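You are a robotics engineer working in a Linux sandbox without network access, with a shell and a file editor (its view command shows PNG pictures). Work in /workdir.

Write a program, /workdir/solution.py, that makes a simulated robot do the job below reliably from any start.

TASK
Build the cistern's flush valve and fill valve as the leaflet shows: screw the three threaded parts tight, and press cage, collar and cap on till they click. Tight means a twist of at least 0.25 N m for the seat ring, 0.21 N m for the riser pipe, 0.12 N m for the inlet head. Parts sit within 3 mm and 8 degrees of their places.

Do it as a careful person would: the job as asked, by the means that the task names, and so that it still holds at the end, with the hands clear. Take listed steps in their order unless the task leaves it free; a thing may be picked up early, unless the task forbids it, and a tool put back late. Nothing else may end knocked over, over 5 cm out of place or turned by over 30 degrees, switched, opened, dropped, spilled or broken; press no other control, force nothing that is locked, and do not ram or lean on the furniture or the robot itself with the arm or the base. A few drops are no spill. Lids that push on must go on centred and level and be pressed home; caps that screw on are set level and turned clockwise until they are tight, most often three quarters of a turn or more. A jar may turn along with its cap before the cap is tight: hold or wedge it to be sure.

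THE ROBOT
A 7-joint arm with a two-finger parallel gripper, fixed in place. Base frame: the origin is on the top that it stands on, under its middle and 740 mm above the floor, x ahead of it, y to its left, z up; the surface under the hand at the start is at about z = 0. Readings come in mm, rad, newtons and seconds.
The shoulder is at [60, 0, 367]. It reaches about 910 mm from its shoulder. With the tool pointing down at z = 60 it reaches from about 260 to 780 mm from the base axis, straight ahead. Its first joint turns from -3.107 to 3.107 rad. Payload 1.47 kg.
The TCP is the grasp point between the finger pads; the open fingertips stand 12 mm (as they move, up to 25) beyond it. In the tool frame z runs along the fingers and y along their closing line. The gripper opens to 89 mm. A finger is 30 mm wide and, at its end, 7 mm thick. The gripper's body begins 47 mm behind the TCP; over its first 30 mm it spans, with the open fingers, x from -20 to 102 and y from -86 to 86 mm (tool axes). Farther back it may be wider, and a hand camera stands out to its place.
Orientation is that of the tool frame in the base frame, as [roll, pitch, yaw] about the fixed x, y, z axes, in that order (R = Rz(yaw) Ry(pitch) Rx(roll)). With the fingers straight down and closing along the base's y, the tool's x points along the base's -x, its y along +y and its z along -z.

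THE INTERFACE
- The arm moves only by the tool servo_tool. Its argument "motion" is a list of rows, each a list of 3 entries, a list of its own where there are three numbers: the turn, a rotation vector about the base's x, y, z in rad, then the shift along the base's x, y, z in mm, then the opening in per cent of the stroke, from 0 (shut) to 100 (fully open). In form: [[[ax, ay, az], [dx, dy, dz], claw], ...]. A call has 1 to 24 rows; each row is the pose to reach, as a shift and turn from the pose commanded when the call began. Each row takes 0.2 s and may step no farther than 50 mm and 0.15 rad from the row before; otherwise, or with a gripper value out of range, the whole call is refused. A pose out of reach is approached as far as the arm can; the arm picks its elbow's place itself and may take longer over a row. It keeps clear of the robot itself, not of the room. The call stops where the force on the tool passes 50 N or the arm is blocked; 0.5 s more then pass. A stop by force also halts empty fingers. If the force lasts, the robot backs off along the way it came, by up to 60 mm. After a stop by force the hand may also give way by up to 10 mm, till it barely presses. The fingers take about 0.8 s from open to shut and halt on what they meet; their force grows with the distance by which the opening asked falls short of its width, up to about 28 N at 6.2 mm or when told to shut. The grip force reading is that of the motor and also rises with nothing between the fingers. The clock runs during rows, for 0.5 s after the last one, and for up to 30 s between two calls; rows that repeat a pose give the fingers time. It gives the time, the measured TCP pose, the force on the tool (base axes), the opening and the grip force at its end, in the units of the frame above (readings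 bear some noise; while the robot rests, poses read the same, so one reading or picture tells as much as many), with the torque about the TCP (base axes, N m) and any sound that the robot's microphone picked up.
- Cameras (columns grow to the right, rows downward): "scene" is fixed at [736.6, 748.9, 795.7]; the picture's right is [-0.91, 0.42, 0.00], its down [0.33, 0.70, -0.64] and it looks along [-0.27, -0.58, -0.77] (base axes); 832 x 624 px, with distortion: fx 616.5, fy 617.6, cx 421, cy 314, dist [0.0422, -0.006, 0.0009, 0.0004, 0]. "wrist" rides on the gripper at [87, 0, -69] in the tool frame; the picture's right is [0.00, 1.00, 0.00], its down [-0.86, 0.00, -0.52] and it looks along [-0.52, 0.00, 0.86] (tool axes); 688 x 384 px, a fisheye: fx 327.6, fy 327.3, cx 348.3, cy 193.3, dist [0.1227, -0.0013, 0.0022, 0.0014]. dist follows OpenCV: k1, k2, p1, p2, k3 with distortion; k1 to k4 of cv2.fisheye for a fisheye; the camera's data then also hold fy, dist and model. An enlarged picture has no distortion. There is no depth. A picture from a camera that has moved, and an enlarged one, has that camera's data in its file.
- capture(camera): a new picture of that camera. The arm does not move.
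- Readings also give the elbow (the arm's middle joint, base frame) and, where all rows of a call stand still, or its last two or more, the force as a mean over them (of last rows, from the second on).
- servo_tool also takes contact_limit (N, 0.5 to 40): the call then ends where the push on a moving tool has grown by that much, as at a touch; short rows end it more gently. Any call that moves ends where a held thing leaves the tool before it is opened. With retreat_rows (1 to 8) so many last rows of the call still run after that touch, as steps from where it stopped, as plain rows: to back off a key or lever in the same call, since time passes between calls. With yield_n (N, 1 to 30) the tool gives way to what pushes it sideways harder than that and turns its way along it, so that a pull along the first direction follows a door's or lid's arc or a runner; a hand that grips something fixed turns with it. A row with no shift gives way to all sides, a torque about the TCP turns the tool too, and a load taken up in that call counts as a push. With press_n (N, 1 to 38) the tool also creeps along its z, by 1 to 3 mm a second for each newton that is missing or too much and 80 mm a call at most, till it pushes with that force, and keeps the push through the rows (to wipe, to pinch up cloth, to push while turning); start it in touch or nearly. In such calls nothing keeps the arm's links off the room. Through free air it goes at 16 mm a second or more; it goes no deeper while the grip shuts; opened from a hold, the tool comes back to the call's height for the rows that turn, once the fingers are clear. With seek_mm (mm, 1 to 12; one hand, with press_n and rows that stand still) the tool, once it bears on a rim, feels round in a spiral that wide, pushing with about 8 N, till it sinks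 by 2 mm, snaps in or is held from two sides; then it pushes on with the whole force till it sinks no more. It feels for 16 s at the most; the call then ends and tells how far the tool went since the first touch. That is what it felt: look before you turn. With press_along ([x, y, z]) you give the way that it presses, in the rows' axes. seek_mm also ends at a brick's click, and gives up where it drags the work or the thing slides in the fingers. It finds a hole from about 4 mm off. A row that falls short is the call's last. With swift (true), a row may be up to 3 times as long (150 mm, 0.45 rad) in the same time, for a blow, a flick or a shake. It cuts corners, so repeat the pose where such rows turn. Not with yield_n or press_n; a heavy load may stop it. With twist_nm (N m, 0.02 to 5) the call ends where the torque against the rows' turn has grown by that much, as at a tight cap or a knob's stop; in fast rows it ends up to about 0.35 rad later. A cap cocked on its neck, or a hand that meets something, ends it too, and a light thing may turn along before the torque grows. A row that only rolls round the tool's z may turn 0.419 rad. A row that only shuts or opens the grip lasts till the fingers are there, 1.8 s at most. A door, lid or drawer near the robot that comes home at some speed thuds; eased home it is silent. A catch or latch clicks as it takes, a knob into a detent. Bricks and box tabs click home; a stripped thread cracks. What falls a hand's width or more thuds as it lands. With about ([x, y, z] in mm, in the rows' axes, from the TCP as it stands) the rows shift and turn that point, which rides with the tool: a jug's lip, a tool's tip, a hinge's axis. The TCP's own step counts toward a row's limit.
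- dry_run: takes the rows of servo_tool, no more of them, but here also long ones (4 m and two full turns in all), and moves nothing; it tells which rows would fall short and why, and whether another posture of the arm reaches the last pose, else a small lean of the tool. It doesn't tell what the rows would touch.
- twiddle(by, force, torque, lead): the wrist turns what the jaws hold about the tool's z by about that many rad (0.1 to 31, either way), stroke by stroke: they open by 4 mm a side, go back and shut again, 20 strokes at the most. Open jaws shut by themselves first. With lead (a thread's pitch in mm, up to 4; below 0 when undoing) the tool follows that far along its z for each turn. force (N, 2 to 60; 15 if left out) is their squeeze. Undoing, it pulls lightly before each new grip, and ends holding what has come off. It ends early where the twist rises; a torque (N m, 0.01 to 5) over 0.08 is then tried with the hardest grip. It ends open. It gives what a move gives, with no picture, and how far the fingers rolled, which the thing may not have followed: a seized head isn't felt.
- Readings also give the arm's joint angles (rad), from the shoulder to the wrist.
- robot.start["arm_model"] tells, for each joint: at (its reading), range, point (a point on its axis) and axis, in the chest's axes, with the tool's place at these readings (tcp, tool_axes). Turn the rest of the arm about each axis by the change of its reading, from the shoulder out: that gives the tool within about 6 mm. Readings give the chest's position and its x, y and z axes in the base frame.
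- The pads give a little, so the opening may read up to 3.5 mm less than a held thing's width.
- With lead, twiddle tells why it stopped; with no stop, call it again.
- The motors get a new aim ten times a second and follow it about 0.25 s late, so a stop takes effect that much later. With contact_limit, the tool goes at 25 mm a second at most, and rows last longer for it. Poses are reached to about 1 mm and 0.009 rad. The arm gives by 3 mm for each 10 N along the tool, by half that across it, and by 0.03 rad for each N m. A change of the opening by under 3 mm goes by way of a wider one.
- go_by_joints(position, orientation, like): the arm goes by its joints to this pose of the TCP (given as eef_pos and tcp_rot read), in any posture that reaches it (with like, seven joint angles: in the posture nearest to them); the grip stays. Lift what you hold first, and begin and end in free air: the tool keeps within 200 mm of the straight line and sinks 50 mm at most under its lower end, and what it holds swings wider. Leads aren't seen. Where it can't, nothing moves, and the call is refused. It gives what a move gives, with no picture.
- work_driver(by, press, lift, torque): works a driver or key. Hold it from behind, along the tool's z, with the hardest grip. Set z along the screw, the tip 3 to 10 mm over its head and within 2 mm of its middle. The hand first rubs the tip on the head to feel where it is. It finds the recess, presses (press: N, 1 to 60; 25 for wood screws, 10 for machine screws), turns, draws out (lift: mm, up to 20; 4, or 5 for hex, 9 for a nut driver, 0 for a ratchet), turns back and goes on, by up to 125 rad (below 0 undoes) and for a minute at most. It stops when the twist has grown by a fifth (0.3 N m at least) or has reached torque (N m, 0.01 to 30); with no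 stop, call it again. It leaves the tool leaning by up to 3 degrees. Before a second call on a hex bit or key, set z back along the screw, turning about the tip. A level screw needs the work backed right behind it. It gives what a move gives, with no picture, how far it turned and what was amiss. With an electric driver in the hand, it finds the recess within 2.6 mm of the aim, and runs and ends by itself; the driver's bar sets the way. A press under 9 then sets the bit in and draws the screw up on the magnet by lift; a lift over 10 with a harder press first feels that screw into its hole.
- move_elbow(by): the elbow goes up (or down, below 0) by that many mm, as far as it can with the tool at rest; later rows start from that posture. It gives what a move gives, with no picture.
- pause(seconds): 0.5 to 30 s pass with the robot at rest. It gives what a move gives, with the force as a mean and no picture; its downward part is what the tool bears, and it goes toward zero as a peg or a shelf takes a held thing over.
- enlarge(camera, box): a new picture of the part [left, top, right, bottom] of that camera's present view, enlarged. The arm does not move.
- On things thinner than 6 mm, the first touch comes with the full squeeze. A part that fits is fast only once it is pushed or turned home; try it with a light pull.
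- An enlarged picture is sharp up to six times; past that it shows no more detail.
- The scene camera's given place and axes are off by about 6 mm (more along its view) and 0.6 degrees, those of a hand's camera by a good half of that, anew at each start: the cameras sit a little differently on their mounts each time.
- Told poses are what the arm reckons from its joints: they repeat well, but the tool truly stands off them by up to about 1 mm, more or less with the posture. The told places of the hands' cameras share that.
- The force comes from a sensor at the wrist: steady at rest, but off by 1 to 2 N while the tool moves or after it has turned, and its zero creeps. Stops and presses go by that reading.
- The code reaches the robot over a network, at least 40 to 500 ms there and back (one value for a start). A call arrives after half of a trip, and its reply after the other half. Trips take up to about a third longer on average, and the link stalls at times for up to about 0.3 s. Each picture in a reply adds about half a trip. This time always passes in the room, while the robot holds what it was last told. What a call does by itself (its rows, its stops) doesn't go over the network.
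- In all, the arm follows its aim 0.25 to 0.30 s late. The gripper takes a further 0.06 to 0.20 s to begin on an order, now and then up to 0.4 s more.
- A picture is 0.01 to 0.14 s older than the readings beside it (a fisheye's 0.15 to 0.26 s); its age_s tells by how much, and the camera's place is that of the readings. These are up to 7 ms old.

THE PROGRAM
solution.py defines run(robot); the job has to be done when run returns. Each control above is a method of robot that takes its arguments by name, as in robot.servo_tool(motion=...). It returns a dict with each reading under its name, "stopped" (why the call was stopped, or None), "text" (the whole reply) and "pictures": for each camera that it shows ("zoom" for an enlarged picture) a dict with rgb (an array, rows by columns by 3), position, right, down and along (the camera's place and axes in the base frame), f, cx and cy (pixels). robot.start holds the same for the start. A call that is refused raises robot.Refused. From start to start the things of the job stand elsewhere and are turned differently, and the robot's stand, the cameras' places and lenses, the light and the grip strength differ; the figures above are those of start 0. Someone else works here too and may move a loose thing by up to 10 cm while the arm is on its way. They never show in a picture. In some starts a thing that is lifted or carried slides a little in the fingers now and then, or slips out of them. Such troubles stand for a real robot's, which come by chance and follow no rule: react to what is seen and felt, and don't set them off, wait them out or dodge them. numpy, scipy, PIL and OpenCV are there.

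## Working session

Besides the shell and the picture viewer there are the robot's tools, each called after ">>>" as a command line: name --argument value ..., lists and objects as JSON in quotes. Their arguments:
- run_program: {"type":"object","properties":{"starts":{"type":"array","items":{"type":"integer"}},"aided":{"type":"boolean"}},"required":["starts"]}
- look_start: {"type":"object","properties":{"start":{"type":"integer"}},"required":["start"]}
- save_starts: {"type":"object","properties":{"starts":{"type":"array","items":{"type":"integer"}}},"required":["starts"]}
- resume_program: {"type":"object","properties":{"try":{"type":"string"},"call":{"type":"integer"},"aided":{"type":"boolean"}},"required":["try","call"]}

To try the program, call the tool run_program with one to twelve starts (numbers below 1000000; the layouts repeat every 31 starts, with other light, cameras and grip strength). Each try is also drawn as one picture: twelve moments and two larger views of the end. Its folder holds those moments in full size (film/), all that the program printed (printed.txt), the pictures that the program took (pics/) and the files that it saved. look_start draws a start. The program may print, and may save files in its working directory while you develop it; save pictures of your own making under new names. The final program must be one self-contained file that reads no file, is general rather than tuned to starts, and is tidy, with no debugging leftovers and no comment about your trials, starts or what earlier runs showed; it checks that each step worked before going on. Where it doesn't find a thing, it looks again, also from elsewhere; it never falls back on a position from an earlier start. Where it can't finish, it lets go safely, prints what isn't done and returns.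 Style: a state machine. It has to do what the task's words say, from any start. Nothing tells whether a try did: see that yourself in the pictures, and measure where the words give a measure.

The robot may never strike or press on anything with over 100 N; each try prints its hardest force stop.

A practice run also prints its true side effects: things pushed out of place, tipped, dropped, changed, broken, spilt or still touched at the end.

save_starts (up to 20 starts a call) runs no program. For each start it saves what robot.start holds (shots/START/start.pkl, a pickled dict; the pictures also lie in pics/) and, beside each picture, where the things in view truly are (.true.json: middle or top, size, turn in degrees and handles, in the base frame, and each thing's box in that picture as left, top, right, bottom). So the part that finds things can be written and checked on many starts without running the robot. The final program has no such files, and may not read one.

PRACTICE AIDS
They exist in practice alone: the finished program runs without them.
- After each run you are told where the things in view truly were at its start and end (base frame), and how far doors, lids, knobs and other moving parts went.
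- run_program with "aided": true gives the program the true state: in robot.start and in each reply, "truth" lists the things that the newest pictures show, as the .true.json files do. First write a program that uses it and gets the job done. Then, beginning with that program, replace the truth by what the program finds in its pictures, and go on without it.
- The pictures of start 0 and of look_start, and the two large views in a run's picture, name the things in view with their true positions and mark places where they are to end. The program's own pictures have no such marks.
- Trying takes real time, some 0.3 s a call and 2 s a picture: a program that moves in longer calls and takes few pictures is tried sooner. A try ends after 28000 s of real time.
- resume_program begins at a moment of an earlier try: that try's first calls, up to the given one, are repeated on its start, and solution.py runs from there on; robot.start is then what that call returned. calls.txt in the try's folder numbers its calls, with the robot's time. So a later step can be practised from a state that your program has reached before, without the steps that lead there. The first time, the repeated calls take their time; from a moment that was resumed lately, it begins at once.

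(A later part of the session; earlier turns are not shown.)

```bash
cd /workdir; wc -l src/*.py; cat build.sh
```

```text
    64 src/00_head.py
   202 src/10_parts.py
   269 src/20_vision.py
    26 src/25_panels.py
   240 src/30_arm.py
    92 src/40_room.py
    65 src/50_eyes.py
    41 src/60_steps.py
   183 src/65_grips.py
   118 src/70_bench.py
   317 src/75_lookout.py
   515 src/80_job.py
  2132 total
#!/bin/bash
cd /workdir; cat src/*.py "$@" > solution.py
```

```bash
cd /workdir; cat src/20_vision.py
```

```text
# ---------------------------------------------------------------------------------------- seeing

# Hue (middle and half width, degrees), saturation and brightness (1 is the table's) of each paint,
# in a picture that is balanced so that the table has TABLE_COLOUR.
PAINTS = {
    "red": (2, 12, 0.48, 1.0, 0.2, 9), "orange": (19, 9, 0.67, 1.0, 0.25, 9),
    "yellow": (44, 11, 0.6, 1.0, 0.3, 9), "green": (112, 32, 0.3, 1.0, 0.12, 9),
    "teal": (176, 22, 0.3, 1.0, 0.12, 9), "blue": (217, 17, 0.35, 1.0, 0.12, 9),
    "black": (0, 180, 0.0, 0.5, 0.0, 0.45), "grey": (0, 180, 0.0, 0.19, 0.35, 1.05),
    "white": (0, 180, 0.0, 0.22, 0.8, 9), "wood": (27, 8, 0.45, 0.8, 0.3, 9),
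}
TABLE_COLOUR = np.array([165.0, 148.0, 115.0])
DIRECTIONS = 8


class View:
    """A picture with its camera. mount corrects the told place: a shift and a turn in camera axes."""

    def __init__(self, picture, mount=np.zeros(6), balance=np.ones(3)):
        self.picture, self.balance = picture, balance
        self.rgb = np.asarray(picture["rgb"], np.float32)
        self.extent = np.array(self.rgb.shape[1::-1])
        self.focal = np.array([picture["f"], picture.get("fy", picture["f"])])
        self.centre = np.array([picture["cx"], picture["cy"]])
        self.remount(mount)

    def remount(self, mount):
        axes = np.array([self.picture[name] for name in ("right", "down", "along")], float)
        self.eye = self.picture["position"] + mount[:3] @ axes
        self.axes = turn(mount[3:]) @ axes
        self.smaller = {}

    def shrunk(self, factor):
        factor = 2 ** (round(4 * np.log2(factor)) / 4)
        if factor not in self.smaller:
            picture = dict(self.picture, rgb=cv2.resize(self.rgb, None, None, factor, factor, cv2.INTER_AREA))
            view = self.smaller[factor] = View(picture, balance=self.balance)
            view.eye, view.axes = self.eye, self.axes
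            view.focal, view.centre = self.focal * factor, (self.centre + 0.5) * factor - 0.5
        return self.smaller[factor]

    def spread(self, angle):
        """How far from the picture's centre, in focal lengths, a ray at this angle falls."""
        model, k = self.picture.get("model"), self.picture.get("dist")
        if model == "fisheye":
            return angle * np.polyval([*k[::-1], 1.0], angle ** 2)
        slope = np.tan(np.minimum(angle, 1.0 if model == "radial" else 1.5))
        return slope * np.polyval([k[4], k[1], k[0], 1.0], slope ** 2) if model == "radial" else slope

    def project(self, points):
        local = (points - self.eye) @ self.axes.T
        angle = np.arctan2(np.hypot(local[..., 0], local[..., 1]), local[..., 2])
        return unit(local[..., :2]) * self.spread(angle)[..., None] * self.focal + self.centre

    def meet(self, pixels, z):
        """Where the rays of these pixels reach the height z."""
        offset = (pixels - self.centre) / self.focal
        angles = np.linspace(0, 1.5, 1500)
        angle = np.interp(np.linalg.norm(offset, axis=-1, keepdims=True), self.spread(angles), angles)
        rays = np.concatenate([unit(offset) * np.sin(angle), np.cos(angle)], -1) @ self.axes
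        return self.eye + rays * (z - self.eye[2]) / np.minimum(rays[..., 2:], -1e-3)

    def scale(self, point):
        return self.focal[0] / np.linalg.norm(point - self.eye)

    def shows(self, pixels, margin=2):
        return ((pixels >= margin) & (pixels < self.extent - 1 - margin)).all(-1)

    def sample(self, image, points):
        """The image's values at these points; NaN outside the picture."""
        pixels = self.project(points)
        column, row = np.moveaxis(np.clip(pixels.round().astype(int), 0, self.extent - 1), -1, 0)
        values = image[row, column].astype(float)
        values[~self.shows(pixels)] = np.nan
        return values

    def table_balance(self, point):
        """The gains that give the table round this point its usual hue."""
        grid = np.mgrid[-240:241:8, -240:241:8, 0:1].reshape(3, -1).T + at_height(point, 0)
        colours = self.sample(cv2.blur(self.rgb, (3, 3)), grid) + 1.0
        tints = np.log(colours / colours[:, 1:2])[np.isfinite(colours[:, 0])]
        usual = np.median(tints, 0)
        for _ in range(4):
            off = np.linalg.norm(tints - usual, axis=1)
            usual = np.median(tints[off <= np.median(off)], 0)
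        return TABLE_COLOUR / TABLE_COLOUR[1] / np.exp(usual)

    @cached_property
    def hsv(self):
        hue, saturation, value = cv2.split(cv2.cvtColor(
            cv2.GaussianBlur(self.rgb, (0, 0), 0.7) * self.balance.astype(np.float32), cv2.COLOR_RGB2HSV))
        table = (np.abs(hue - 40) < 12) & (np.abs(saturation - 0.31) < 0.07)
        return hue, saturation, value / max(np.median(value[table] if table.mean() > 0.05 else value), 1.0)

    def paint(self, colour):
        middle, width, dull, vivid, dark, bright = PAINTS[colour]
        hue, saturation, value = self.hsv
        return ((np.abs((hue - middle + 180) % 360 - 180) <= width) & (saturation >= dull)
                & (saturation <= vivid) & (value >= dark) & (value <= bright)).astype(np.float32)

    @cached_property
    def gradients(self):
        smooth = cv2.GaussianBlur(np.log(self.rgb + 25), (0, 0), 0.9)
        return cv2.Sobel(smooth, cv2.CV_32F, 1, 0) / 8, cv2.Sobel(smooth, cv2.CV_32F, 0, 1) / 8

    @cached_property
    def edge_maps(self):
        """For each direction of an edge's normal, how surely such an edge passes each pixel."""
        gx, gy = self.gradients
        cosine, sine = (gx * gx - gy * gy).sum(2), 2 * (gx * gy).sum(2)
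        strength = np.hypot(cosine, sine) ** 0.5
        ridge = strength / (cv2.dilate(strength, np.ones((3, 3), np.uint8)) + 1e-6)
        sure = np.clip((strength - 0.01) / 0.03, 0, 1) * np.clip(2 * ridge - 0.5, 0, 1)
        doubled = np.arctan2(sine, cosine)
        return [sure * np.clip(1.7 - np.abs(wrap(doubled - 2 * np.pi * k / DIRECTIONS)) * 1.6, 0, 1)
                for k in range(DIRECTIONS)]

    def outline(self, thing, spacing, screens=()):
        """The thing's visible edges: points, their pixels and their normals in the picture."""
        points, tangents = thing.edges(self.eye, spacing)
        for screen in screens:
            seen = ~screen.hides(points, self.eye)
            points, tangents = points[seen], tangents[seen]
        pixels = self.project(points)
        return points, pixels, unit(self.project(points + 0.02 * tangents) - pixels)[:, ::-1] * [1, -1]

    def silhouette(self, thing):
        """Pixels that the thing covers, and pixels just beside it."""
        radii, heights = thing.shape.section.T[..., None]
        rims = self.project(thing.revolve(radii, heights, np.linspace(0, 2 * np.pi, 17))).reshape(-1, 17, 2)
        rims = np.clip(rims, -100, self.extent + 100)
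        corner = rims.min((0, 1)).astype(int) - 8
        rims = ((rims - corner) * 16).astype(np.int32)
        mask = np.zeros(rims.max((0, 1))[::-1] // 16 + 8, np.uint8)
        for rim, following in zip(rims, np.roll(rims, -1, 0)):
            for quad in np.stack([rim[:-1], rim[1:], following[1:], following[:-1]], 1):
                cv2.fillConvexPoly(mask, quad, 1, cv2.LINE_8, 4)
        beside = cv2.dilate(mask, np.ones((9, 9), np.uint8)) - cv2.dilate(mask, np.ones((3, 3), np.uint8))
        groups = [np.argwhere(m)[:, ::-1] + corner for m in (mask, beside)]
        return [g[(np.arange(60) * 0.618 % 1 * len(g)).astype(int)] for g in groups]

    def nearest_edges(self, pixels, normals, reach):
        """How far along its normal each pixel has an edge, and whether it has one."""
        offsets = np.arange(-np.ceil(reach) - 1, np.ceil(reach) + 1.1, 0.5)
        places = (pixels[:, None] + offsets[:, None] * normals[:, None]).astype(np.float32)
        gx, gy = (cv2.remap(g, places, None, cv2.INTER_LINEAR) for g in self.gradients)
        nx, ny = normals.T[..., None, None]
        strength = np.linalg.norm(gx * nx + gy * ny, axis=2)
        before, here, after = strength[:, :-4], strength[:, 2:-2], strength[:, 4:]
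        peak = ((here > strength[:, 1:-3]) & (here >= strength[:, 3:-1]) & (here > 0.018)
                & (here > 2.5 * np.linalg.norm(gx * ny - gy * nx, axis=2)[:, 2:-2]))
        exact = offsets[2:-2] + np.clip((before - after) / (2 * (before - 2 * here + after) - 1e-9), -0.5, 0.5)
        best = (peak * np.sqrt(here) * np.exp(-(1.5 * exact / reach) ** 2)).argmax(1)
        return exact[np.arange(len(best)), best], peak.any(1)


def slide_template(view, thing, reach, screens=(), paint=None):
    """Slides the thing's picture by up to reach pixels; returns the best score and its shift."""
    scale = view.scale(thing.middle)
    _, pixels, normals = view.outline(thing, max(2.0 / scale, thing.shape.size / 40), screens)
    if len(pixels) < 8:
        return 0.0, np.zeros(2)
    side = 2 * reach + 1

    def mean_over(images, places):
        total = np.zeros((side, side), np.float32)
        for image, (left, top) in zip(images, places.round().astype(int) - reach):
            window = image[max(top, 0):max(top + side, 0), max(left, 0):max(left + side, 0)]
            row, column = max(-top, 0), max(-left, 0)
            total[row:row + window.shape[0], column:column + window.shape[1]] += window
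        return total / len(places)

    bins = (np.arctan2(normals[:, 1], normals[:, 0]) / np.pi * DIRECTIONS).round().astype(int) % DIRECTIONS
    score = mean_over([view.edge_maps[k] for k in bins], pixels)
    if paint is not None:
        inside, beside = (mean_over([paint] * len(group), group) for group in view.silhouette(thing))
        score *= np.clip(inside * 1.8, 0, 1) * (1 - 0.5 * beside)
    row, column = np.unravel_index(cv2.GaussianBlur(score, (0, 0), 0.7).argmax(), score.shape)
    return float(score[row, column]), np.array([column, row], float) - reach


def fallen_axes(shape):
    """The ways in which the axis of a part that has fallen over may point."""
    count = 72 if shape.height > 80 else 24
    slopes = shape.lying_slopes() + ([0.7, 1.1] if shape.height < 22 else [])
    lying = [heading(angle) * np.cos(slope) + UP * np.sin(slope)
             for slope in slopes for angle in np.linspace(0, 2 * np.pi, count, False)]
    return lying if shape.reversible else lying + [-UP]


def scan(view, shape, axes, floor=0.0, admit=lambda point: True, cell=48):
    """The likeliest places of a shape on a level surface, anywhere in the view, the best first."""
    paint = view.paint(shape.colour)
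    cover = cv2.boxFilter(paint, -1, (cell + 16, cell + 16), normalize=False)
    pixels = np.mgrid[cell // 3:view.extent[0]:cell, cell // 3:view.extent[1]:cell].reshape(2, -1).T
    found = []
    for pixel, point in zip(pixels, view.meet(pixels, shape.radius)):
        painted = cover[pixel[1], pixel[0]]
        if not admit(point) or not 40 * view.scale(point) ** 2 < painted:
            continue
        tries = []
        for axis in axes:
            z = floor + shape.depth_below_middle(axis)
            score, shift = slide_template(view, Thing(shape, view.meet(pixel, z), axis), cell // 2 + 2, paint=paint)
            tries.append(Thing(shape, view.meet(pixel + shift, z), axis, score))
        for thing in sorted(tries, key=lambda t: -t.quality)[:3]:
            if thing.quality > 0.12:
                score, shift = slide_template(view, thing, 4, paint=paint)
                middle = view.meet(view.project(thing.middle) + shift, thing.middle[2])
                found.append(Thing(shape, middle, thing.axis, score))
    distinct = []
    for thing in sorted(found, key=lambda t: -t.quality):
        if admit(thing.middle) and all(level_distance(thing.middle, t.middle) > shape.size / 2 for t in distinct):
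            distinct.append(thing)
    return distinct


def home_in(view, thing, reach, screens=(), by_colour=True):
    """Shifts a thing on its level, by up to reach mm, to where it suits the picture best."""
    small = view.shrunk(min(1.0, max(70 / thing.shape.size, 1.0) / view.scale(thing.middle)))
    paint = small.paint(thing.shape.colour) if by_colour else None
    score, shift = slide_template(small, thing, int(reach * small.scale(thing.middle)) + 1, screens, paint)
    return Thing(thing.shape, small.meet(small.project(thing.middle) + shift, thing.middle[2]), thing.axis, score)


def edge_pairs(view, thing, reach, screens=()):
    """The thing's edge points that have a picture edge within reach mm, with that edge and its normal;
    and the share of all its edge points that lie right on one."""
    scale = view.scale(thing.middle)
    points, pixels, normals = view.outline(thing, max(1.5 / scale, thing.shape.radius / 14), screens)
    total, shown = len(points), view.shows(pixels)
    points, pixels, normals = points[shown], pixels[shown], normals[shown]
    if len(points) < 12:
        return points[:0], pixels[:0], normals[:0], 0.0
    offsets, found = view.nearest_edges(pixels, normals, max(reach * scale, 1.5))
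    share = (found & (np.abs(offsets) < max(0.2 * scale, 0.8))).sum() / max(len(points), 0.7 * total)
    return points[found], (pixels + offsets[:, None] * normals)[found], normals[found], float(share)


def softened(errors):
    """Residuals whose squares grow only logarithmically, so that stray edges count for little."""
    return np.sign(errors) * np.sqrt(np.log1p(errors ** 2))


def fit(view, start, shift_doubt, lean_doubt, screens=(), axes=np.eye(3)):
    """Fits a thing to the picture's edges. The doubts tell how far it may be from the start along and
    about the given axes."""
    doubts = np.concatenate([np.broadcast_to(shift_doubt, 3), np.broadcast_to(lean_doubt, 3)])
    thing, scale = start, view.scale(start.middle)
    for reach in (2.0, 1.2, 0.7, 0.4, 0.3):
        points, edges, normals, _ = edge_pairs(view, thing, reach, screens)
        if len(points) < 12:
            return Thing(start.shape, start.middle, start.axis)
        noise = max(0.3 * reach, 0.4 / scale)
        weight = np.sqrt(60 / max(len(points), 60))
        offset = np.concatenate([(thing.middle - start.middle) @ axes, np.cross(start.axis, thing.axis) @ axes])

        def residuals(x):
            step = x * doubts
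            moved = (points - thing.middle) @ turn(axes @ step[3:]).T + thing.middle + axes @ step[:3]
            errors = ((view.project(moved) - edges) * normals).sum(1) / scale
            return np.concatenate([weight * softened(errors / noise), x + offset / doubts])

        step = least_squares(residuals, np.zeros(6), method="lm", max_nfev=80).x * doubts
        thing = Thing(thing.shape, thing.middle + axes @ step[:3], turn(axes @ step[3:]) @ thing.axis)
    thing.quality = edge_pairs(view, thing, 0.3, screens)[3]
    return thing
```

```bash
cd /workdir; cat src/00_head.py src/50_eyes.py; grep -n "quality" src/*.py
```

```text
"""Builds a cistern's flush valve and fill valve in the order of the leaflet.

Every part is a solid of revolution. It is found by its colour and its rims, measured again in the
fingers, set on its valve by touch, and looked at once more in its place. Units: mm, rad, N, N m.
"""
from collections import Counter
from dataclasses import dataclass, replace
from enum import Enum, auto
from functools import cache, cached_property, partial
from itertools import product

import cv2
import numpy as np
from scipy.optimize import least_squares
from scipy.spatial.transform import Rotation

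UP = np.array([0.0, 0.0, 1.0])
UPRIGHT = 0.15


def unit(v):
    return v / np.maximum(np.linalg.norm(v, axis=-1, keepdims=True), 1e-12)


def turn(vector):
    return Rotation.from_rotvec(vector).as_matrix()


def turn_between(a, b):
    """The shortest turn that takes direction a to direction b."""
    normal = np.cross(a, b)
    return turn(unit(normal) * np.arctan2(np.linalg.norm(normal), a @ b))


def angle_between(a, b):
    return float(np.arctan2(np.linalg.norm(np.cross(a, b)), a @ b))


def heading(angle):
    return np.array([np.cos(angle), np.sin(angle), 0.0])


def bearing(v):
    return float(np.arctan2(v[1], v[0]))


def wrap(angle):
    return (angle + np.pi) % (2 * np.pi) - np.pi


def level_distance(a, b):
    return float(np.hypot(a[0] - b[0], a[1] - b[1]))


def at_height(point, z):
    return np.array([point[0], point[1], z], float)


def frame_about(axis):
    """Three axes as columns, the last of them the given one."""
    first = unit(np.cross(UP if abs(axis[2]) < 0.7 else [0.0, 1.0, 0.0], axis))
    return np.column_stack([first, np.cross(axis, first), axis])


# ---------------------------------------------------------------------------------------- cameras

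MOUNT_DOUBTS = {"scene": np.array([6, 6, 10, 0.01, 0.01, 0.01]), "wrist": np.array([3.5, 3.5, 4, 0.005, 0.005, 0.005])}


class Cameras:
    """Takes pictures, and knows how each camera truly sits and how it tints."""

    def __init__(self, arm):
        self.arm = arm
        self.mounts = {name: np.zeros(6) for name in MOUNT_DOUBTS}
        self.balances = {name: np.ones(3) for name in MOUNT_DOUBTS}
        self.latest = {}

    def view(self, camera, picture):
        return View(picture, self.mounts[camera], self.balances[camera])

    def wide(self, camera):
        self.arm.rest()
        picture = self.arm.ask("capture", camera=camera)["pictures"][camera]
        self.latest[camera] = picture, self.arm.pose
        return self.view(camera, picture)

    def present(self, camera):
        """The camera where it is now, with an old picture."""
        picture, then = self.latest[camera]
        view, now = self.view(camera, picture), self.arm.pose
        if camera == "wrist":
            change = now.rotation @ then.rotation.T
            view.eye, view.axes = now.position + change @ (view.eye - then.position), view.axes @ change.T
        return view

    def close_up(self, camera, thing, margin):
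        """An enlarged picture of the thing and of margin mm round it; None if it is out of view."""
        self.arm.rest()
        view = self.present(camera)
        if not view.shows(view.project(thing.middle)):
            return None
        hull = view.project(thing.revolve(thing.shape.radius, np.array([[0], [thing.shape.height]]), np.arange(12) / 1.9))
        middle = (hull.min(0) + hull.max(0)) / 2
        half = np.maximum(np.ptp(hull, axis=0) / 2 + margin * view.scale(thing.middle), view.extent[0] / 11)
        box = np.clip([middle - half, middle + half], 0, view.extent).astype(int)
        return self.view(camera, self.arm.ask("enlarge", camera=camera, box=box.ravel().tolist())["pictures"]["zoom"])

    def calibrate(self, camera, sightings, things, doubt):
        """Finds the camera's mount, and the level places of the things, from sightings
        (view, index of the thing, pixel of its middle, its distance). Returns the things."""
        def placed(x):
            return [thing.moved(at_height(x[6 + 2 * i:] * doubt, 0)) for i, thing in enumerate(things)]

        def residuals(x):
            errors = []
            for view, index, pixel, distance in sightings:
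                view.remount(x[:6] * MOUNT_DOUBTS[camera])
                point = placed(x)[index].middle
                errors += [*(view.project(point) - pixel) / view.scale(point) / (0.2 + distance / 2000),
                           (np.linalg.norm(point - view.eye) / distance - 1) / 0.01]
            return np.concatenate([x, errors / (1 + np.square(errors) / 9) ** 0.25])

        x = least_squares(residuals, np.zeros(6 + 2 * len(things))).x
        self.mounts[camera] = x[:6] * MOUNT_DOUBTS[camera]
        note("mount", camera, self.mounts[camera][:3], 1000 * self.mounts[camera][3:], [t.foot for t in placed(x)], np.abs(residuals(x)).max())
        return placed(x)


src/10_parts.py:49:    quality: float = 0.0
src/10_parts.py:87:        return Thing(self.shape, rotation @ self.middle + shift, rotation @ self.axis, self.quality)
src/20_vision.py:206:        for thing in sorted(tries, key=lambda t: -t.quality)[:3]:
src/20_vision.py:207:            if thing.quality > 0.12:
src/20_vision.py:212:    for thing in sorted(found, key=lambda t: -t.quality):
src/20_vision.py:266:    thing.quality = edge_pairs(view, thing, 0.3, screens)[3]
src/75_lookout.py:14:def by_quality(thing):
src/75_lookout.py:15:    return thing.quality
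src/75_lookout.py:39:        stubs = max(ways, key=lambda pair: pair[0].quality + pair[1].quality)
src/75_lookout.py:40:        note("base", camera, score, [[s.quality for s in w] for w in ways])
src/75_lookout.py:41:        if score < 0.55 or min(stub.quality for stub in stubs) < 0.12:
src/75_lookout.py:80:                note("stub", camera, stub.shape.name, seen.top, seen.quality, view=view, things=[seen])
src/75_lookout.py:81:                if seen.quality > GOOD_FIT:
src/75_lookout.py:138:            for guess in sorted((home_in(view, g, 20, screens, is_vivid(shape)) for g in guesses), key=by_quality)[-2:]:
src/75_lookout.py:144:                best = max(best, seen, key=by_quality)
src/75_lookout.py:162:        guesses = sorted((posed(rough, axis, 20) for axis in (rough.axis, *axes)), key=by_quality)[-8:]
src/75_lookout.py:165:                           key=by_quality) for guess in guesses]
src/75_lookout.py:166:        return max((self.fit_on_floors(view, guess, [guess.axis]) for guess in sorted(guesses, key=by_quality)[-5:]),
src/75_lookout.py:167:                   key=by_quality)
src/75_lookout.py:177:        best = max(fits, key=by_quality)
src/75_lookout.py:178:        if best.quality < SURE_FIT and rough.quality > 0.3 and camera == "wrist":
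src/75_lookout.py:180:            note("askew", askew.quality, askew.middle, askew.axis, askew.lowest)
src/75_lookout.py:181:            best = askew if askew.quality > max(best.quality, GOOD_FIT) + 0.06 else best
src/75_lookout.py:182:        note("identify", camera, rough.shape.name, rough.quality, [(t.shape.name, t.quality) for t in fits], best.middle, best.axis, view=view, things=[best])
src/75_lookout.py:183:        rivals = [thing.quality for thing in bench.loose.values() if thing.shape is best.shape]
src/75_lookout.py:184:        rivals += [min(thing.quality, SURE_FIT) + 0.08 for thing in self.mistakes
src/75_lookout.py:186:        if best.quality > max([GOOD_FIT, *rivals]):
src/75_lookout.py:208:                 if t.quality > 0.2 and not any(covers(other, view.project(t.middle)) for other in others)]
src/75_lookout.py:246:            note("refresh", known.shape.name, seen and (seen.quality, seen.middle - known.middle))
src/75_lookout.py:247:            if not seen or seen.quality < 0.35:
src/75_lookout.py:248:                known.quality = min(known.quality, SURE_FIT)
src/75_lookout.py:269:        if best.quality < 0.8:
src/75_lookout.py:270:            ranked = sorted(others, key=lambda guess: -home_in(view, guess, 1, screens, False).quality)
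src/75_lookout.py:271:            rival = max((fit(view, guess, shift_doubt, lean_doubt, screens, axes) for guess in ranked[:5]), key=by_quality)
src/75_lookout.py:272:            if rival.quality > best.quality + 0.04:
src/75_lookout.py:287:        note("in hand", seen.middle, seen.axis, "moved", seen.middle - arm.held.middle, seen.quality, view=view, things=[pose.to_world(seen)])
src/75_lookout.py:288:        if seen.quality > 0.4:
src/75_lookout.py:290:        return seen.quality > 0.4
src/75_lookout.py:299:        note("guide", seen.top - guide.top, seen.axis, seen.quality, view=view, things=[seen], screens=screens)
src/75_lookout.py:300:        return seen.top if seen.quality > GOOD_FIT else guide.top
src/75_lookout.py:313:        coloured = home_in(view, seen, 1, screens, is_vivid(step.part)).quality
src/75_lookout.py:314:        note("mounted", seen.foot - at_height(mounted[step.stub].middle, step.rest), seen.axis, seen.quality, coloured, view=view, things=[seen], screens=screens)
src/75_lookout.py:315:        return seen if seen.quality > GOOD_FIT and coloured > 0.1 else None
src/80_job.py:450:            if seen and (not best or seen.quality > best.quality):
src/80_job.py:452:            if best and best.quality > 0.75:
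```

```bash
cd /workdir; cat src/75_lookout.py; cat dev/ed.py; ls dev; ls -d tries/* 2>/dev/null | tail -15; ls
```

```text
GOOD_FIT = 0.47
SURE_FIT = 0.6
ALL_AXES = np.array([z * UP + np.sqrt(1 - z * z) * heading(2.4 * k) for k, z in enumerate(np.linspace(-0.993, 0.993, 150))])
LEAFLET_SLOPE = turn([np.radians(62), 0.0, 0.0])
SEARCH_PLACES = ((250, 0), (0, -120), (-300, 0), (450, -150), (0, 120), (-550, -150), (250, -300), (-250, -350),
                 (400, 200), (-400, 200))


def is_vivid(shape):
    """Whether the shape's colour can be told in an enlarged picture, which is exposed on its own."""
    return shape.colour not in ("white", "grey")


def by_quality(thing):
    return thing.quality


class Lookout:
    """Finds and measures the things, and tells the bench their places."""

    def __init__(self, bench):
        self.bench, self.arm, self.cameras = bench, bench.arm, Cameras(bench.arm)
        self.sightings, self.mistakes = [], []

    # The base, the leaflet and the cameras

    def spot_base(self, camera):
        """Looks for the pale base with its two stubs; tells whether it was seen."""
        view, known = self.cameras.wide(camera), self.bench.base
        centres = at_height(known.middle, 0) + level_grid(84, 14) if known else at_height(SHOULDER, 0) + level_grid(700, 14)
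        centres = centres[view.shows(view.project(centres))]
        if not len(centres):
            return False
        view.balance = view.table_balance(centres.mean(0) if known else view.meet(view.centre, 0))
        inside = np.vstack([border(106, 44, FLOOR_Z), border(85, 25, FLOOR_Z)])
        score, middle, yaw = find_panel(view, "white", inside, border(135, 75, 20), centres, np.arange(18) * np.pi / 18)
        ways = [[home_in(view, Thing.standing(shape, middle + way * offset * heading(yaw), FLOOR_Z), 20)
                 for shape, offset in STUB_OFFSETS.items()] for way in (1, -1)]
        stubs = max(ways, key=lambda pair: pair[0].quality + pair[1].quality)
        note("base", camera, score, [[s.quality for s in w] for w in ways])
        if score < 0.55 or min(stub.quality for stub in stubs) < 0.12:
            return False
        self.cameras.balances[camera] = view.balance
        self.bench.place_base(stubs)
        return True

    def spot_leaflet(self):
        def on_sheet(points):
            return points @ LEAFLET_SLOPE.T + 132 * UP

        base = self.bench.base
        _, middle, yaw = find_panel(
            self.cameras.present("scene"), "white", on_sheet(np.vstack([border(203, 141), border(170, 110)])),
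            on_sheet(border(218, 156)), at_height(base.middle + 300 * base.axes[:, 1], 0) + level_grid(200, 14),
            bearing(base.axes[:, 0]) + np.arange(-6, 7) / 10)
        note("leaflet", _, middle + 27 * heading(yaw + np.pi / 2), np.degrees(yaw))
        self.bench.leaflet = [Block(middle + 132 * UP, turn(yaw * UP) @ LEAFLET_SLOPE, (216, 158, 10)),
                              Block(middle + 125 * UP + 80 * heading(yaw + np.pi / 2), turn(yaw * UP), (216, 50, 125))]

    def spot_peg_block(self, camera, riser):
        """The riser stands on the middle one of the block's three pegs."""
        foot, known = at_height(riser.middle, 0), self.bench.peg_block
        if known and level_distance(known[0].middle, foot) < 20:
            yaw = bearing(known[0].axes[:, 0])
        else:
            yaw = find_panel(self.cameras.present(camera), "wood", border(76, 18, PEG_BLOCK_Z), border(100, 42, 7),
                             foot[None], np.arange(36) * np.pi / 36)[2]
            note("peg block", foot, np.degrees(yaw))
        self.bench.peg_block = [Block(foot + 7 * UP, turn(yaw * UP), (87, 28, 7))] + [
            Block(foot + 20 * UP + side * 58 * heading(yaw), turn(yaw * UP), (half, half, 20))
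            for side, half in ((-1, 13), (0, 7), (1, 13))]

    def sight_stubs(self, camera):
        sightings = []
        for index, stub in enumerate(self.bench.stubs):
            view = self.cameras.close_up(camera, stub, 14)
            if view:
                screens = self.arm.fingers()
                seen = fit(view, home_in(view, stub, 14, screens, False), 4.0, 0.004, screens)
                note("stub", camera, stub.shape.name, seen.top, seen.quality, view=view, things=[seen])
                if seen.quality > GOOD_FIT:
                    sightings.append((view, index, view.project(seen.middle), np.linalg.norm(seen.middle - view.eye)))
        return sightings

    def calibrate_from(self, point, roll, height, aside):
        """One more look at the stubs, which betters both their places and the hand camera's mount."""
        bench = self.bench
        bench.travel(bench.outlook(point, height, roll + np.radians([0, -15, 15, -30, 30]), aside))
        if self.sightings or self.spot_base("wrist"):
            self.sightings += self.sight_stubs("wrist")
        if self.sightings:
            bench.place_base(self.cameras.calibrate("wrist", self.sightings, bench.stubs, 20.0))

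    def calibrate_from_high(self):
        bench, side = self.bench, np.copysign(1, self.arm.roll)
        self.spot_leaflet()
        from_scene = self.sight_stubs("scene")
        self.sightings = []
        for roll, height, aside in ((2.0, 340, 70), (0.0, 205, 20), (-2.0, 205, 0)):
            self.calibrate_from(bench.base.middle, side * roll, height, aside)
        if min(sum(sighting[1] == index for sighting in self.sightings) for index in (0, 1)) < 2:
            raise Setback("the stubs of the base were not seen well enough")
        self.stand_back()
        if len(from_scene) < 2:
            from_scene = self.sight_stubs_anew_from_scene() or from_scene
        self.cameras.calibrate("scene", from_scene, bench.stubs, 0.01)
        self.spot_leaflet()

    def sight_stubs_anew_from_scene(self):
        stubs = self.bench.stubs
        sightings = self.sight_stubs("scene") if self.spot_base("scene") else []
        self.bench.place_base(stubs)
        return sightings

    def calibrate_from_near(self):
        side = np.copysign(1, self.arm.roll)
        for stub, roll in zip(self.bench.stubs, (1.3, -1.3)):
            self.calibrate_from(stub.middle, side * roll, 105, 0)

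    def stand_back(self):
        """Takes the hand high up, to where it hides least of the work from the scene camera."""
        scene, base, roll = self.cameras.present("scene"), self.bench.base, np.clip(self.arm.roll, -1.5, 1.5)
        work = scene.project(base.middle + np.outer(np.arange(-600, 601, 100), base.axes[:, 0]))
        poses = [Pose.from_polar([280, bearing(base.middle - SHOULDER) + swing, 430, roll, 0, 0])
                 for swing in (0, -0.4, 0.4, -0.8)]
        self.bench.travel(max(poses, key=lambda pose: min(
            np.linalg.norm(work - scene.project(pose.position), axis=1).min(), 170)))

    # The loose parts

    def fit_on_floors(self, view, rough, axes):
        """The best fit of a loose part near a rough place, with its axis near one of these."""
        shape, screens = rough.shape, self.arm.fingers()
        best = Thing(shape, rough.middle, rough.axis)
        for floor in self.bench.floors_near(rough):
            guesses = [Thing(shape, view.meet(view.project(rough.middle), floor + shape.depth_below_middle(axis)), axis)
                       for axis in axes]
            for guess in sorted((home_in(view, g, 20, screens, is_vivid(shape)) for g in guesses), key=by_quality)[-2:]:
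                if abs(guess.axis[2]) == 1:
                    seen = fit(view, guess, (3.0, 3.0, 0.5), 0.002, screens)
                    seen.middle, seen.axis = at_height(seen.middle, guess.middle[2]), guess.axis
                else:
                    seen = fit(view, guess, 3.0, 0.08, screens)
                best = max(best, seen, key=by_quality)
        return best.moved(max(-best.lowest, 0) * UP)

    def measure(self, view, rough):
        """The best fit of a part that stands, or lies about as the rough one does, either way round."""
        shape = rough.shape
        if abs(rough.axis[2]) > np.cos(UPRIGHT):
            return self.fit_on_floors(view, rough, [UP] if shape.reversible else [UP, -UP])
        ends = [rough.axis] if shape.reversible else [rough.axis, rough.axis * [-1, -1, 1]]
        return self.fit_on_floors(view, rough, [UP] + [turn(k * UP * 3 / max(shape.height, 25)) @ end
                                                       for end in ends for k in range(-2, 3)])

    def measure_askew(self, view, rough):
        """The best fit of a part that may lean on something, with its axis in any direction."""
        def posed(near, axis, reach):
            return home_in(view, Thing(near.shape, near.middle, axis), reach, self.arm.fingers(), is_vivid(near.shape))

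        axes = ALL_AXES[ALL_AXES[:, 2] > (-0.1 if rough.shape.reversible else -1)]
        guesses = sorted((posed(rough, axis, 20) for axis in (rough.axis, *axes)), key=by_quality)[-8:]
        for step in (0.14, 0.1, 0.07, 0.035):
            guesses = [max(guess, *(posed(guess, frame_about(guess.axis) @ unit(UP + step * heading(k)), 4) for k in range(6)),
                           key=by_quality) for guess in guesses]
        return max((self.fit_on_floors(view, guess, [guess.axis]) for guess in sorted(guesses, key=by_quality)[-5:]),
                   key=by_quality)

    def identify(self, camera, rough):
        """Looks closely at a likely place, and notes the part of that colour which fits it best."""
        bench, view = self.bench, self.cameras.close_up(camera, rough, 16)
        if not view:
            return
        alike = [s for s in (*bench.loose, *bench.missing)
                 if s.colour == rough.shape.colour and abs(np.log(s.size / rough.shape.size)) < 0.5]
        fits = [self.measure(view, Thing(shape, rough.middle, rough.axis)) for shape in alike]
        best = max(fits, key=by_quality)
        if best.quality < SURE_FIT and rough.quality > 0.3 and camera == "wrist":
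            askew = self.measure_askew(view, rough)
            note("askew", askew.quality, askew.middle, askew.axis, askew.lowest)
            best = askew if askew.quality > max(best.quality, GOOD_FIT) + 0.06 else best
        note("identify", camera, rough.shape.name, rough.quality, [(t.shape.name, t.quality) for t in fits], best.middle, best.axis, view=view, things=[best])
        rivals = [thing.quality for thing in bench.loose.values() if thing.shape is best.shape]
        rivals += [min(thing.quality, SURE_FIT) + 0.08 for thing in self.mistakes
                   if thing.shape is best.shape and level_distance(thing.middle, best.middle) < 15]
        if best.quality > max([GOOD_FIT, *rivals]):
            bench.loose[best.shape] = best
            if best.shape is RISER and best.lean < UPRIGHT and best.lowest > PEG_BLOCK_Z / 2:
                self.spot_peg_block(camera, best)

    def look_for(self, camera, view, shape, axes, floor, near=None):
        """Searches a view for one part, anywhere on the table or where it may have been moved from near."""
        bench, before = self.bench, self.bench.loose.get(shape)

        def admit(point):
            return (bench.table.distance(point) < 30 and bench.wall.distance(point) > 15
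                    and ROBOT_BODY[0].distance(at_height(point, 85)) > -16
                    and (near is None or level_distance(point, near) < MEDDLING + 50)
                    and not bench.leaflet[0].hides(point[None] + 45 * UP, view.eye)[0])

        def covers(other, pixel):
            spine = view.project(np.linspace(other.foot, other.top, 9))
            return np.linalg.norm(spine - pixel, axis=1).min() < 0.5 * other.shape.radius * view.scale(other.middle)

        others = [t for t in (*bench.loose.values(), *bench.mounted.values())
                  if t.shape is not shape and t.shape.colour == shape.colour]
        found = [t for t in scan(view, shape, axes, floor, admit)
                 if t.quality > 0.2 and not any(covers(other, view.project(t.middle)) for other in others)]
        for rough in found[:3]:
            if bench.loose.get(shape) is before:
                self.identify(camera, rough)

    def look_round(self, cameras, wanted):
        """Searches for the missing parts, first standing and then fallen; tells whether the wanted ones are known."""
        views = {}
        for fallen, camera in product((False, True), cameras):
            if camera not in views:
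                views[camera] = self.cameras.wide(camera)
            for shape in self.bench.missing:
                floor = PEG_BLOCK_Z if shape is RISER and not fallen else 0.0
                self.look_for(camera, views[camera], shape, fallen_axes(shape) if fallen else [UP], floor)
            if all(shape in self.bench.loose for shape in wanted):
                return True
        return False

    def search(self, wanted):
        """Looks with both cameras, from one place after another; tells whether the wanted parts were found."""
        bench = self.bench

        def found_from_over(place, height):
            bench.travel(bench.outlook(place, height, aside=height / 3))
            return self.look_round(["wrist", "scene"], wanted)

        self.arm.set_claw(STROKE)
        if any(found_from_over(bench.last_seen[shape], 240) for shape in wanted if shape in bench.last_seen):
            return True
        self.stand_back()
        return self.look_round(["scene"], wanted) or any(
            found_from_over(bench.base.middle + bench.base.axes @ [*place, 0], 330) for place in SEARCH_PLACES)

    def refresh(self, point):
        """Sees whether the loose parts round a point are still where they were."""
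        bench, view = self.bench, self.cameras.wide("wrist")
        for known in [t for t in bench.loose.values() if level_distance(t.middle, point) < 2.3 * MEDDLING]:
            seen = home_in(view, known, 12, self.arm.fingers()) if view.shows(view.project(known.middle)) else None
            note("refresh", known.shape.name, seen and (seen.quality, seen.middle - known.middle))
            if not seen or seen.quality < 0.35:
                known.quality = min(known.quality, SURE_FIT)
                self.look_for("wrist", view, known.shape, [known.axis], known.lowest, known.middle)
            elif unit(view.eye - known.middle)[2] > 0.4:
                known.middle = seen.middle

    def inspect(self, shape):
        """Measures a loose part under the hand, and its neighbours; forgets the part if it has gone."""
        bench = self.bench
        self.refresh(bench.loose[shape].middle)
        known = bench.loose.pop(shape)
        bench.last_seen[shape] = known.middle
        self.identify("wrist", known)
        if shape not in bench.loose:
            self.mistakes.append(known)
            raise Setback(f"the {shape.name} is not where it was")

    # The part in the hand and the parts on the valves

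    def likeliest_fit(self, view, expected, others, shift_doubt, lean_doubt, screens, axes=np.eye(3)):
        """Fits a thing from where it is expected, and from those other guesses that suit the picture best."""
        best = fit(view, expected, shift_doubt, lean_doubt, screens, axes)
        if best.quality < 0.8:
            ranked = sorted(others, key=lambda guess: -home_in(view, guess, 1, screens, False).quality)
            rival = max((fit(view, guess, shift_doubt, lean_doubt, screens, axes) for guess in ranked[:5]), key=by_quality)
            if rival.quality > best.quality + 0.04:
                return rival
        return best

    def measure_held(self):
        """Measures the part in the fingers, where it may have slid or tipped; tells whether it was seen."""
        arm = self.arm
        view = self.cameras.close_up("wrist", arm.pose.to_world(arm.held), 12)
        if not view:
            return False
        pose, pads = arm.pose, (tip_depth(arm.opening) - 8) * UP
        slid = [pose.to_world(arm.held.moved([x, 0, z]).pivoted(turn([0, pitch, 0]), pads))
                for x, z, pitch in product(range(-6, 7, 3), range(-6, 13, 3), (0, -0.06, 0.06, -0.14, 0.14, -0.3, 0.3))]
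        seen = pose.to_tool(self.likeliest_fit(view, pose.to_world(arm.held), slid, (2.5, 0.5, 2.5), (0.004, 0.05, 0.004),
                                               arm.fingers(), pose.rotation))
        note("in hand", seen.middle, seen.axis, "moved", seen.middle - arm.held.middle, seen.quality, view=view, things=[pose.to_world(seen)])
        if seen.quality > 0.4:
            arm.held = seen
        return seen.quality > 0.4

    def measure_guide(self, guide):
        """Where the hand camera sees the top of a mounted thing from here."""
        arm, view = self.arm, self.cameras.close_up("wrist", guide, 6)
        if not view:
            return guide.top
        screens = [*arm.fingers(), arm.pose.to_world(arm.held), *(t for t in self.bench.mounted.values() if t is not guide)]
        seen = fit(view, guide, (1, 1, 0.5), 0.02 if guide.shape is TUBE else 0.004, screens)
        note("guide", seen.top - guide.top, seen.axis, seen.quality, view=view, things=[seen], screens=screens)
        return seen.top if seen.quality > GOOD_FIT else guide.top

    def measure_mounted(self, expected):
        """Looks at a part that has been put on its valve; None if it is not seen there."""
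        view = self.cameras.close_up("wrist", expected, 12)
        if not view:
            return None
        step, mounted = STEP_OF[expected.shape], self.bench.mounted
        screens = self.arm.fingers() + [t for t in self.bench.valve(step.stub) if t.shape is not step.part]
        axes = [UP] + [unit(UP + 7 / step.part.height ** 1.5 * heading(k * np.pi / 3)) for k in range(6)]
        stuck = [Thing(step.part, at_height(expected.middle, z + step.part.height / 2), axis)
                 for z in np.arange(step.rest, mounted[step.guide].top[2] + 6, 3) for axis in axes]
        seen = self.likeliest_fit(view, expected, stuck, (1, 1, 3), 0.04, screens)
        coloured = home_in(view, seen, 1, screens, is_vivid(step.part)).quality
        note("mounted", seen.foot - at_height(mounted[step.stub].middle, step.rest), seen.axis, seen.quality, coloured, view=view, things=[seen], screens=screens)
        return seen if seen.quality > GOOD_FIT and coloured > 0.1 else None


def sub(f, *pairs):
    p='/workdir/src/'+[x for x in __import__('os').listdir('/workdir/src') if x.startswith(f)][0]; s=open(p).read()
    for a,b in zip(pairs[::2],pairs[1::2]):
        assert s.count(a)==1, (s.count(a), a)
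        s=s.replace(a,b)
    open(p,'w').write(s)
def between(f, start, end, new):
    p='/workdir/src/'+[x for x in __import__('os').listdir('/workdir/src') if x.startswith(f)][0]; s=open(p).read()
    assert s.count(start)==1, (s.count(start), start)
    i=s.index(start); j=s.index(end,i+1) if end else len(s)
    open(p,'w').write(s[:i]+new+s[j:])
core0.py
devnote.py
e1.py
e2.py
e3.py
e4.py
e5.py
e6.py
e7.py
e8.py
e9.py
ed.py
fix30.npy
h1.py
hdrop.py
hfar.py
hyaw.py
hyaw2.py
hyaw3.py
hyaw4.py
lib.py
lows.py
m1.py
m2.py
m3.py
m4.py
m5.py
m6.py
maps.pkl
meas.py
mkresume.py
mont.py
resume.py
smoke.py
src_old1
src_old2
src_old3
src_old4
stats.py
t1.py
t10.py
t11.py
t2.py
t3.py
t4.py
t5.py
t6.py
t7.py
t8.py
t9.py
t_scan.py
tight.py
build.sh
dev
pics
runs
shots
solution.py
src
start0
v
```

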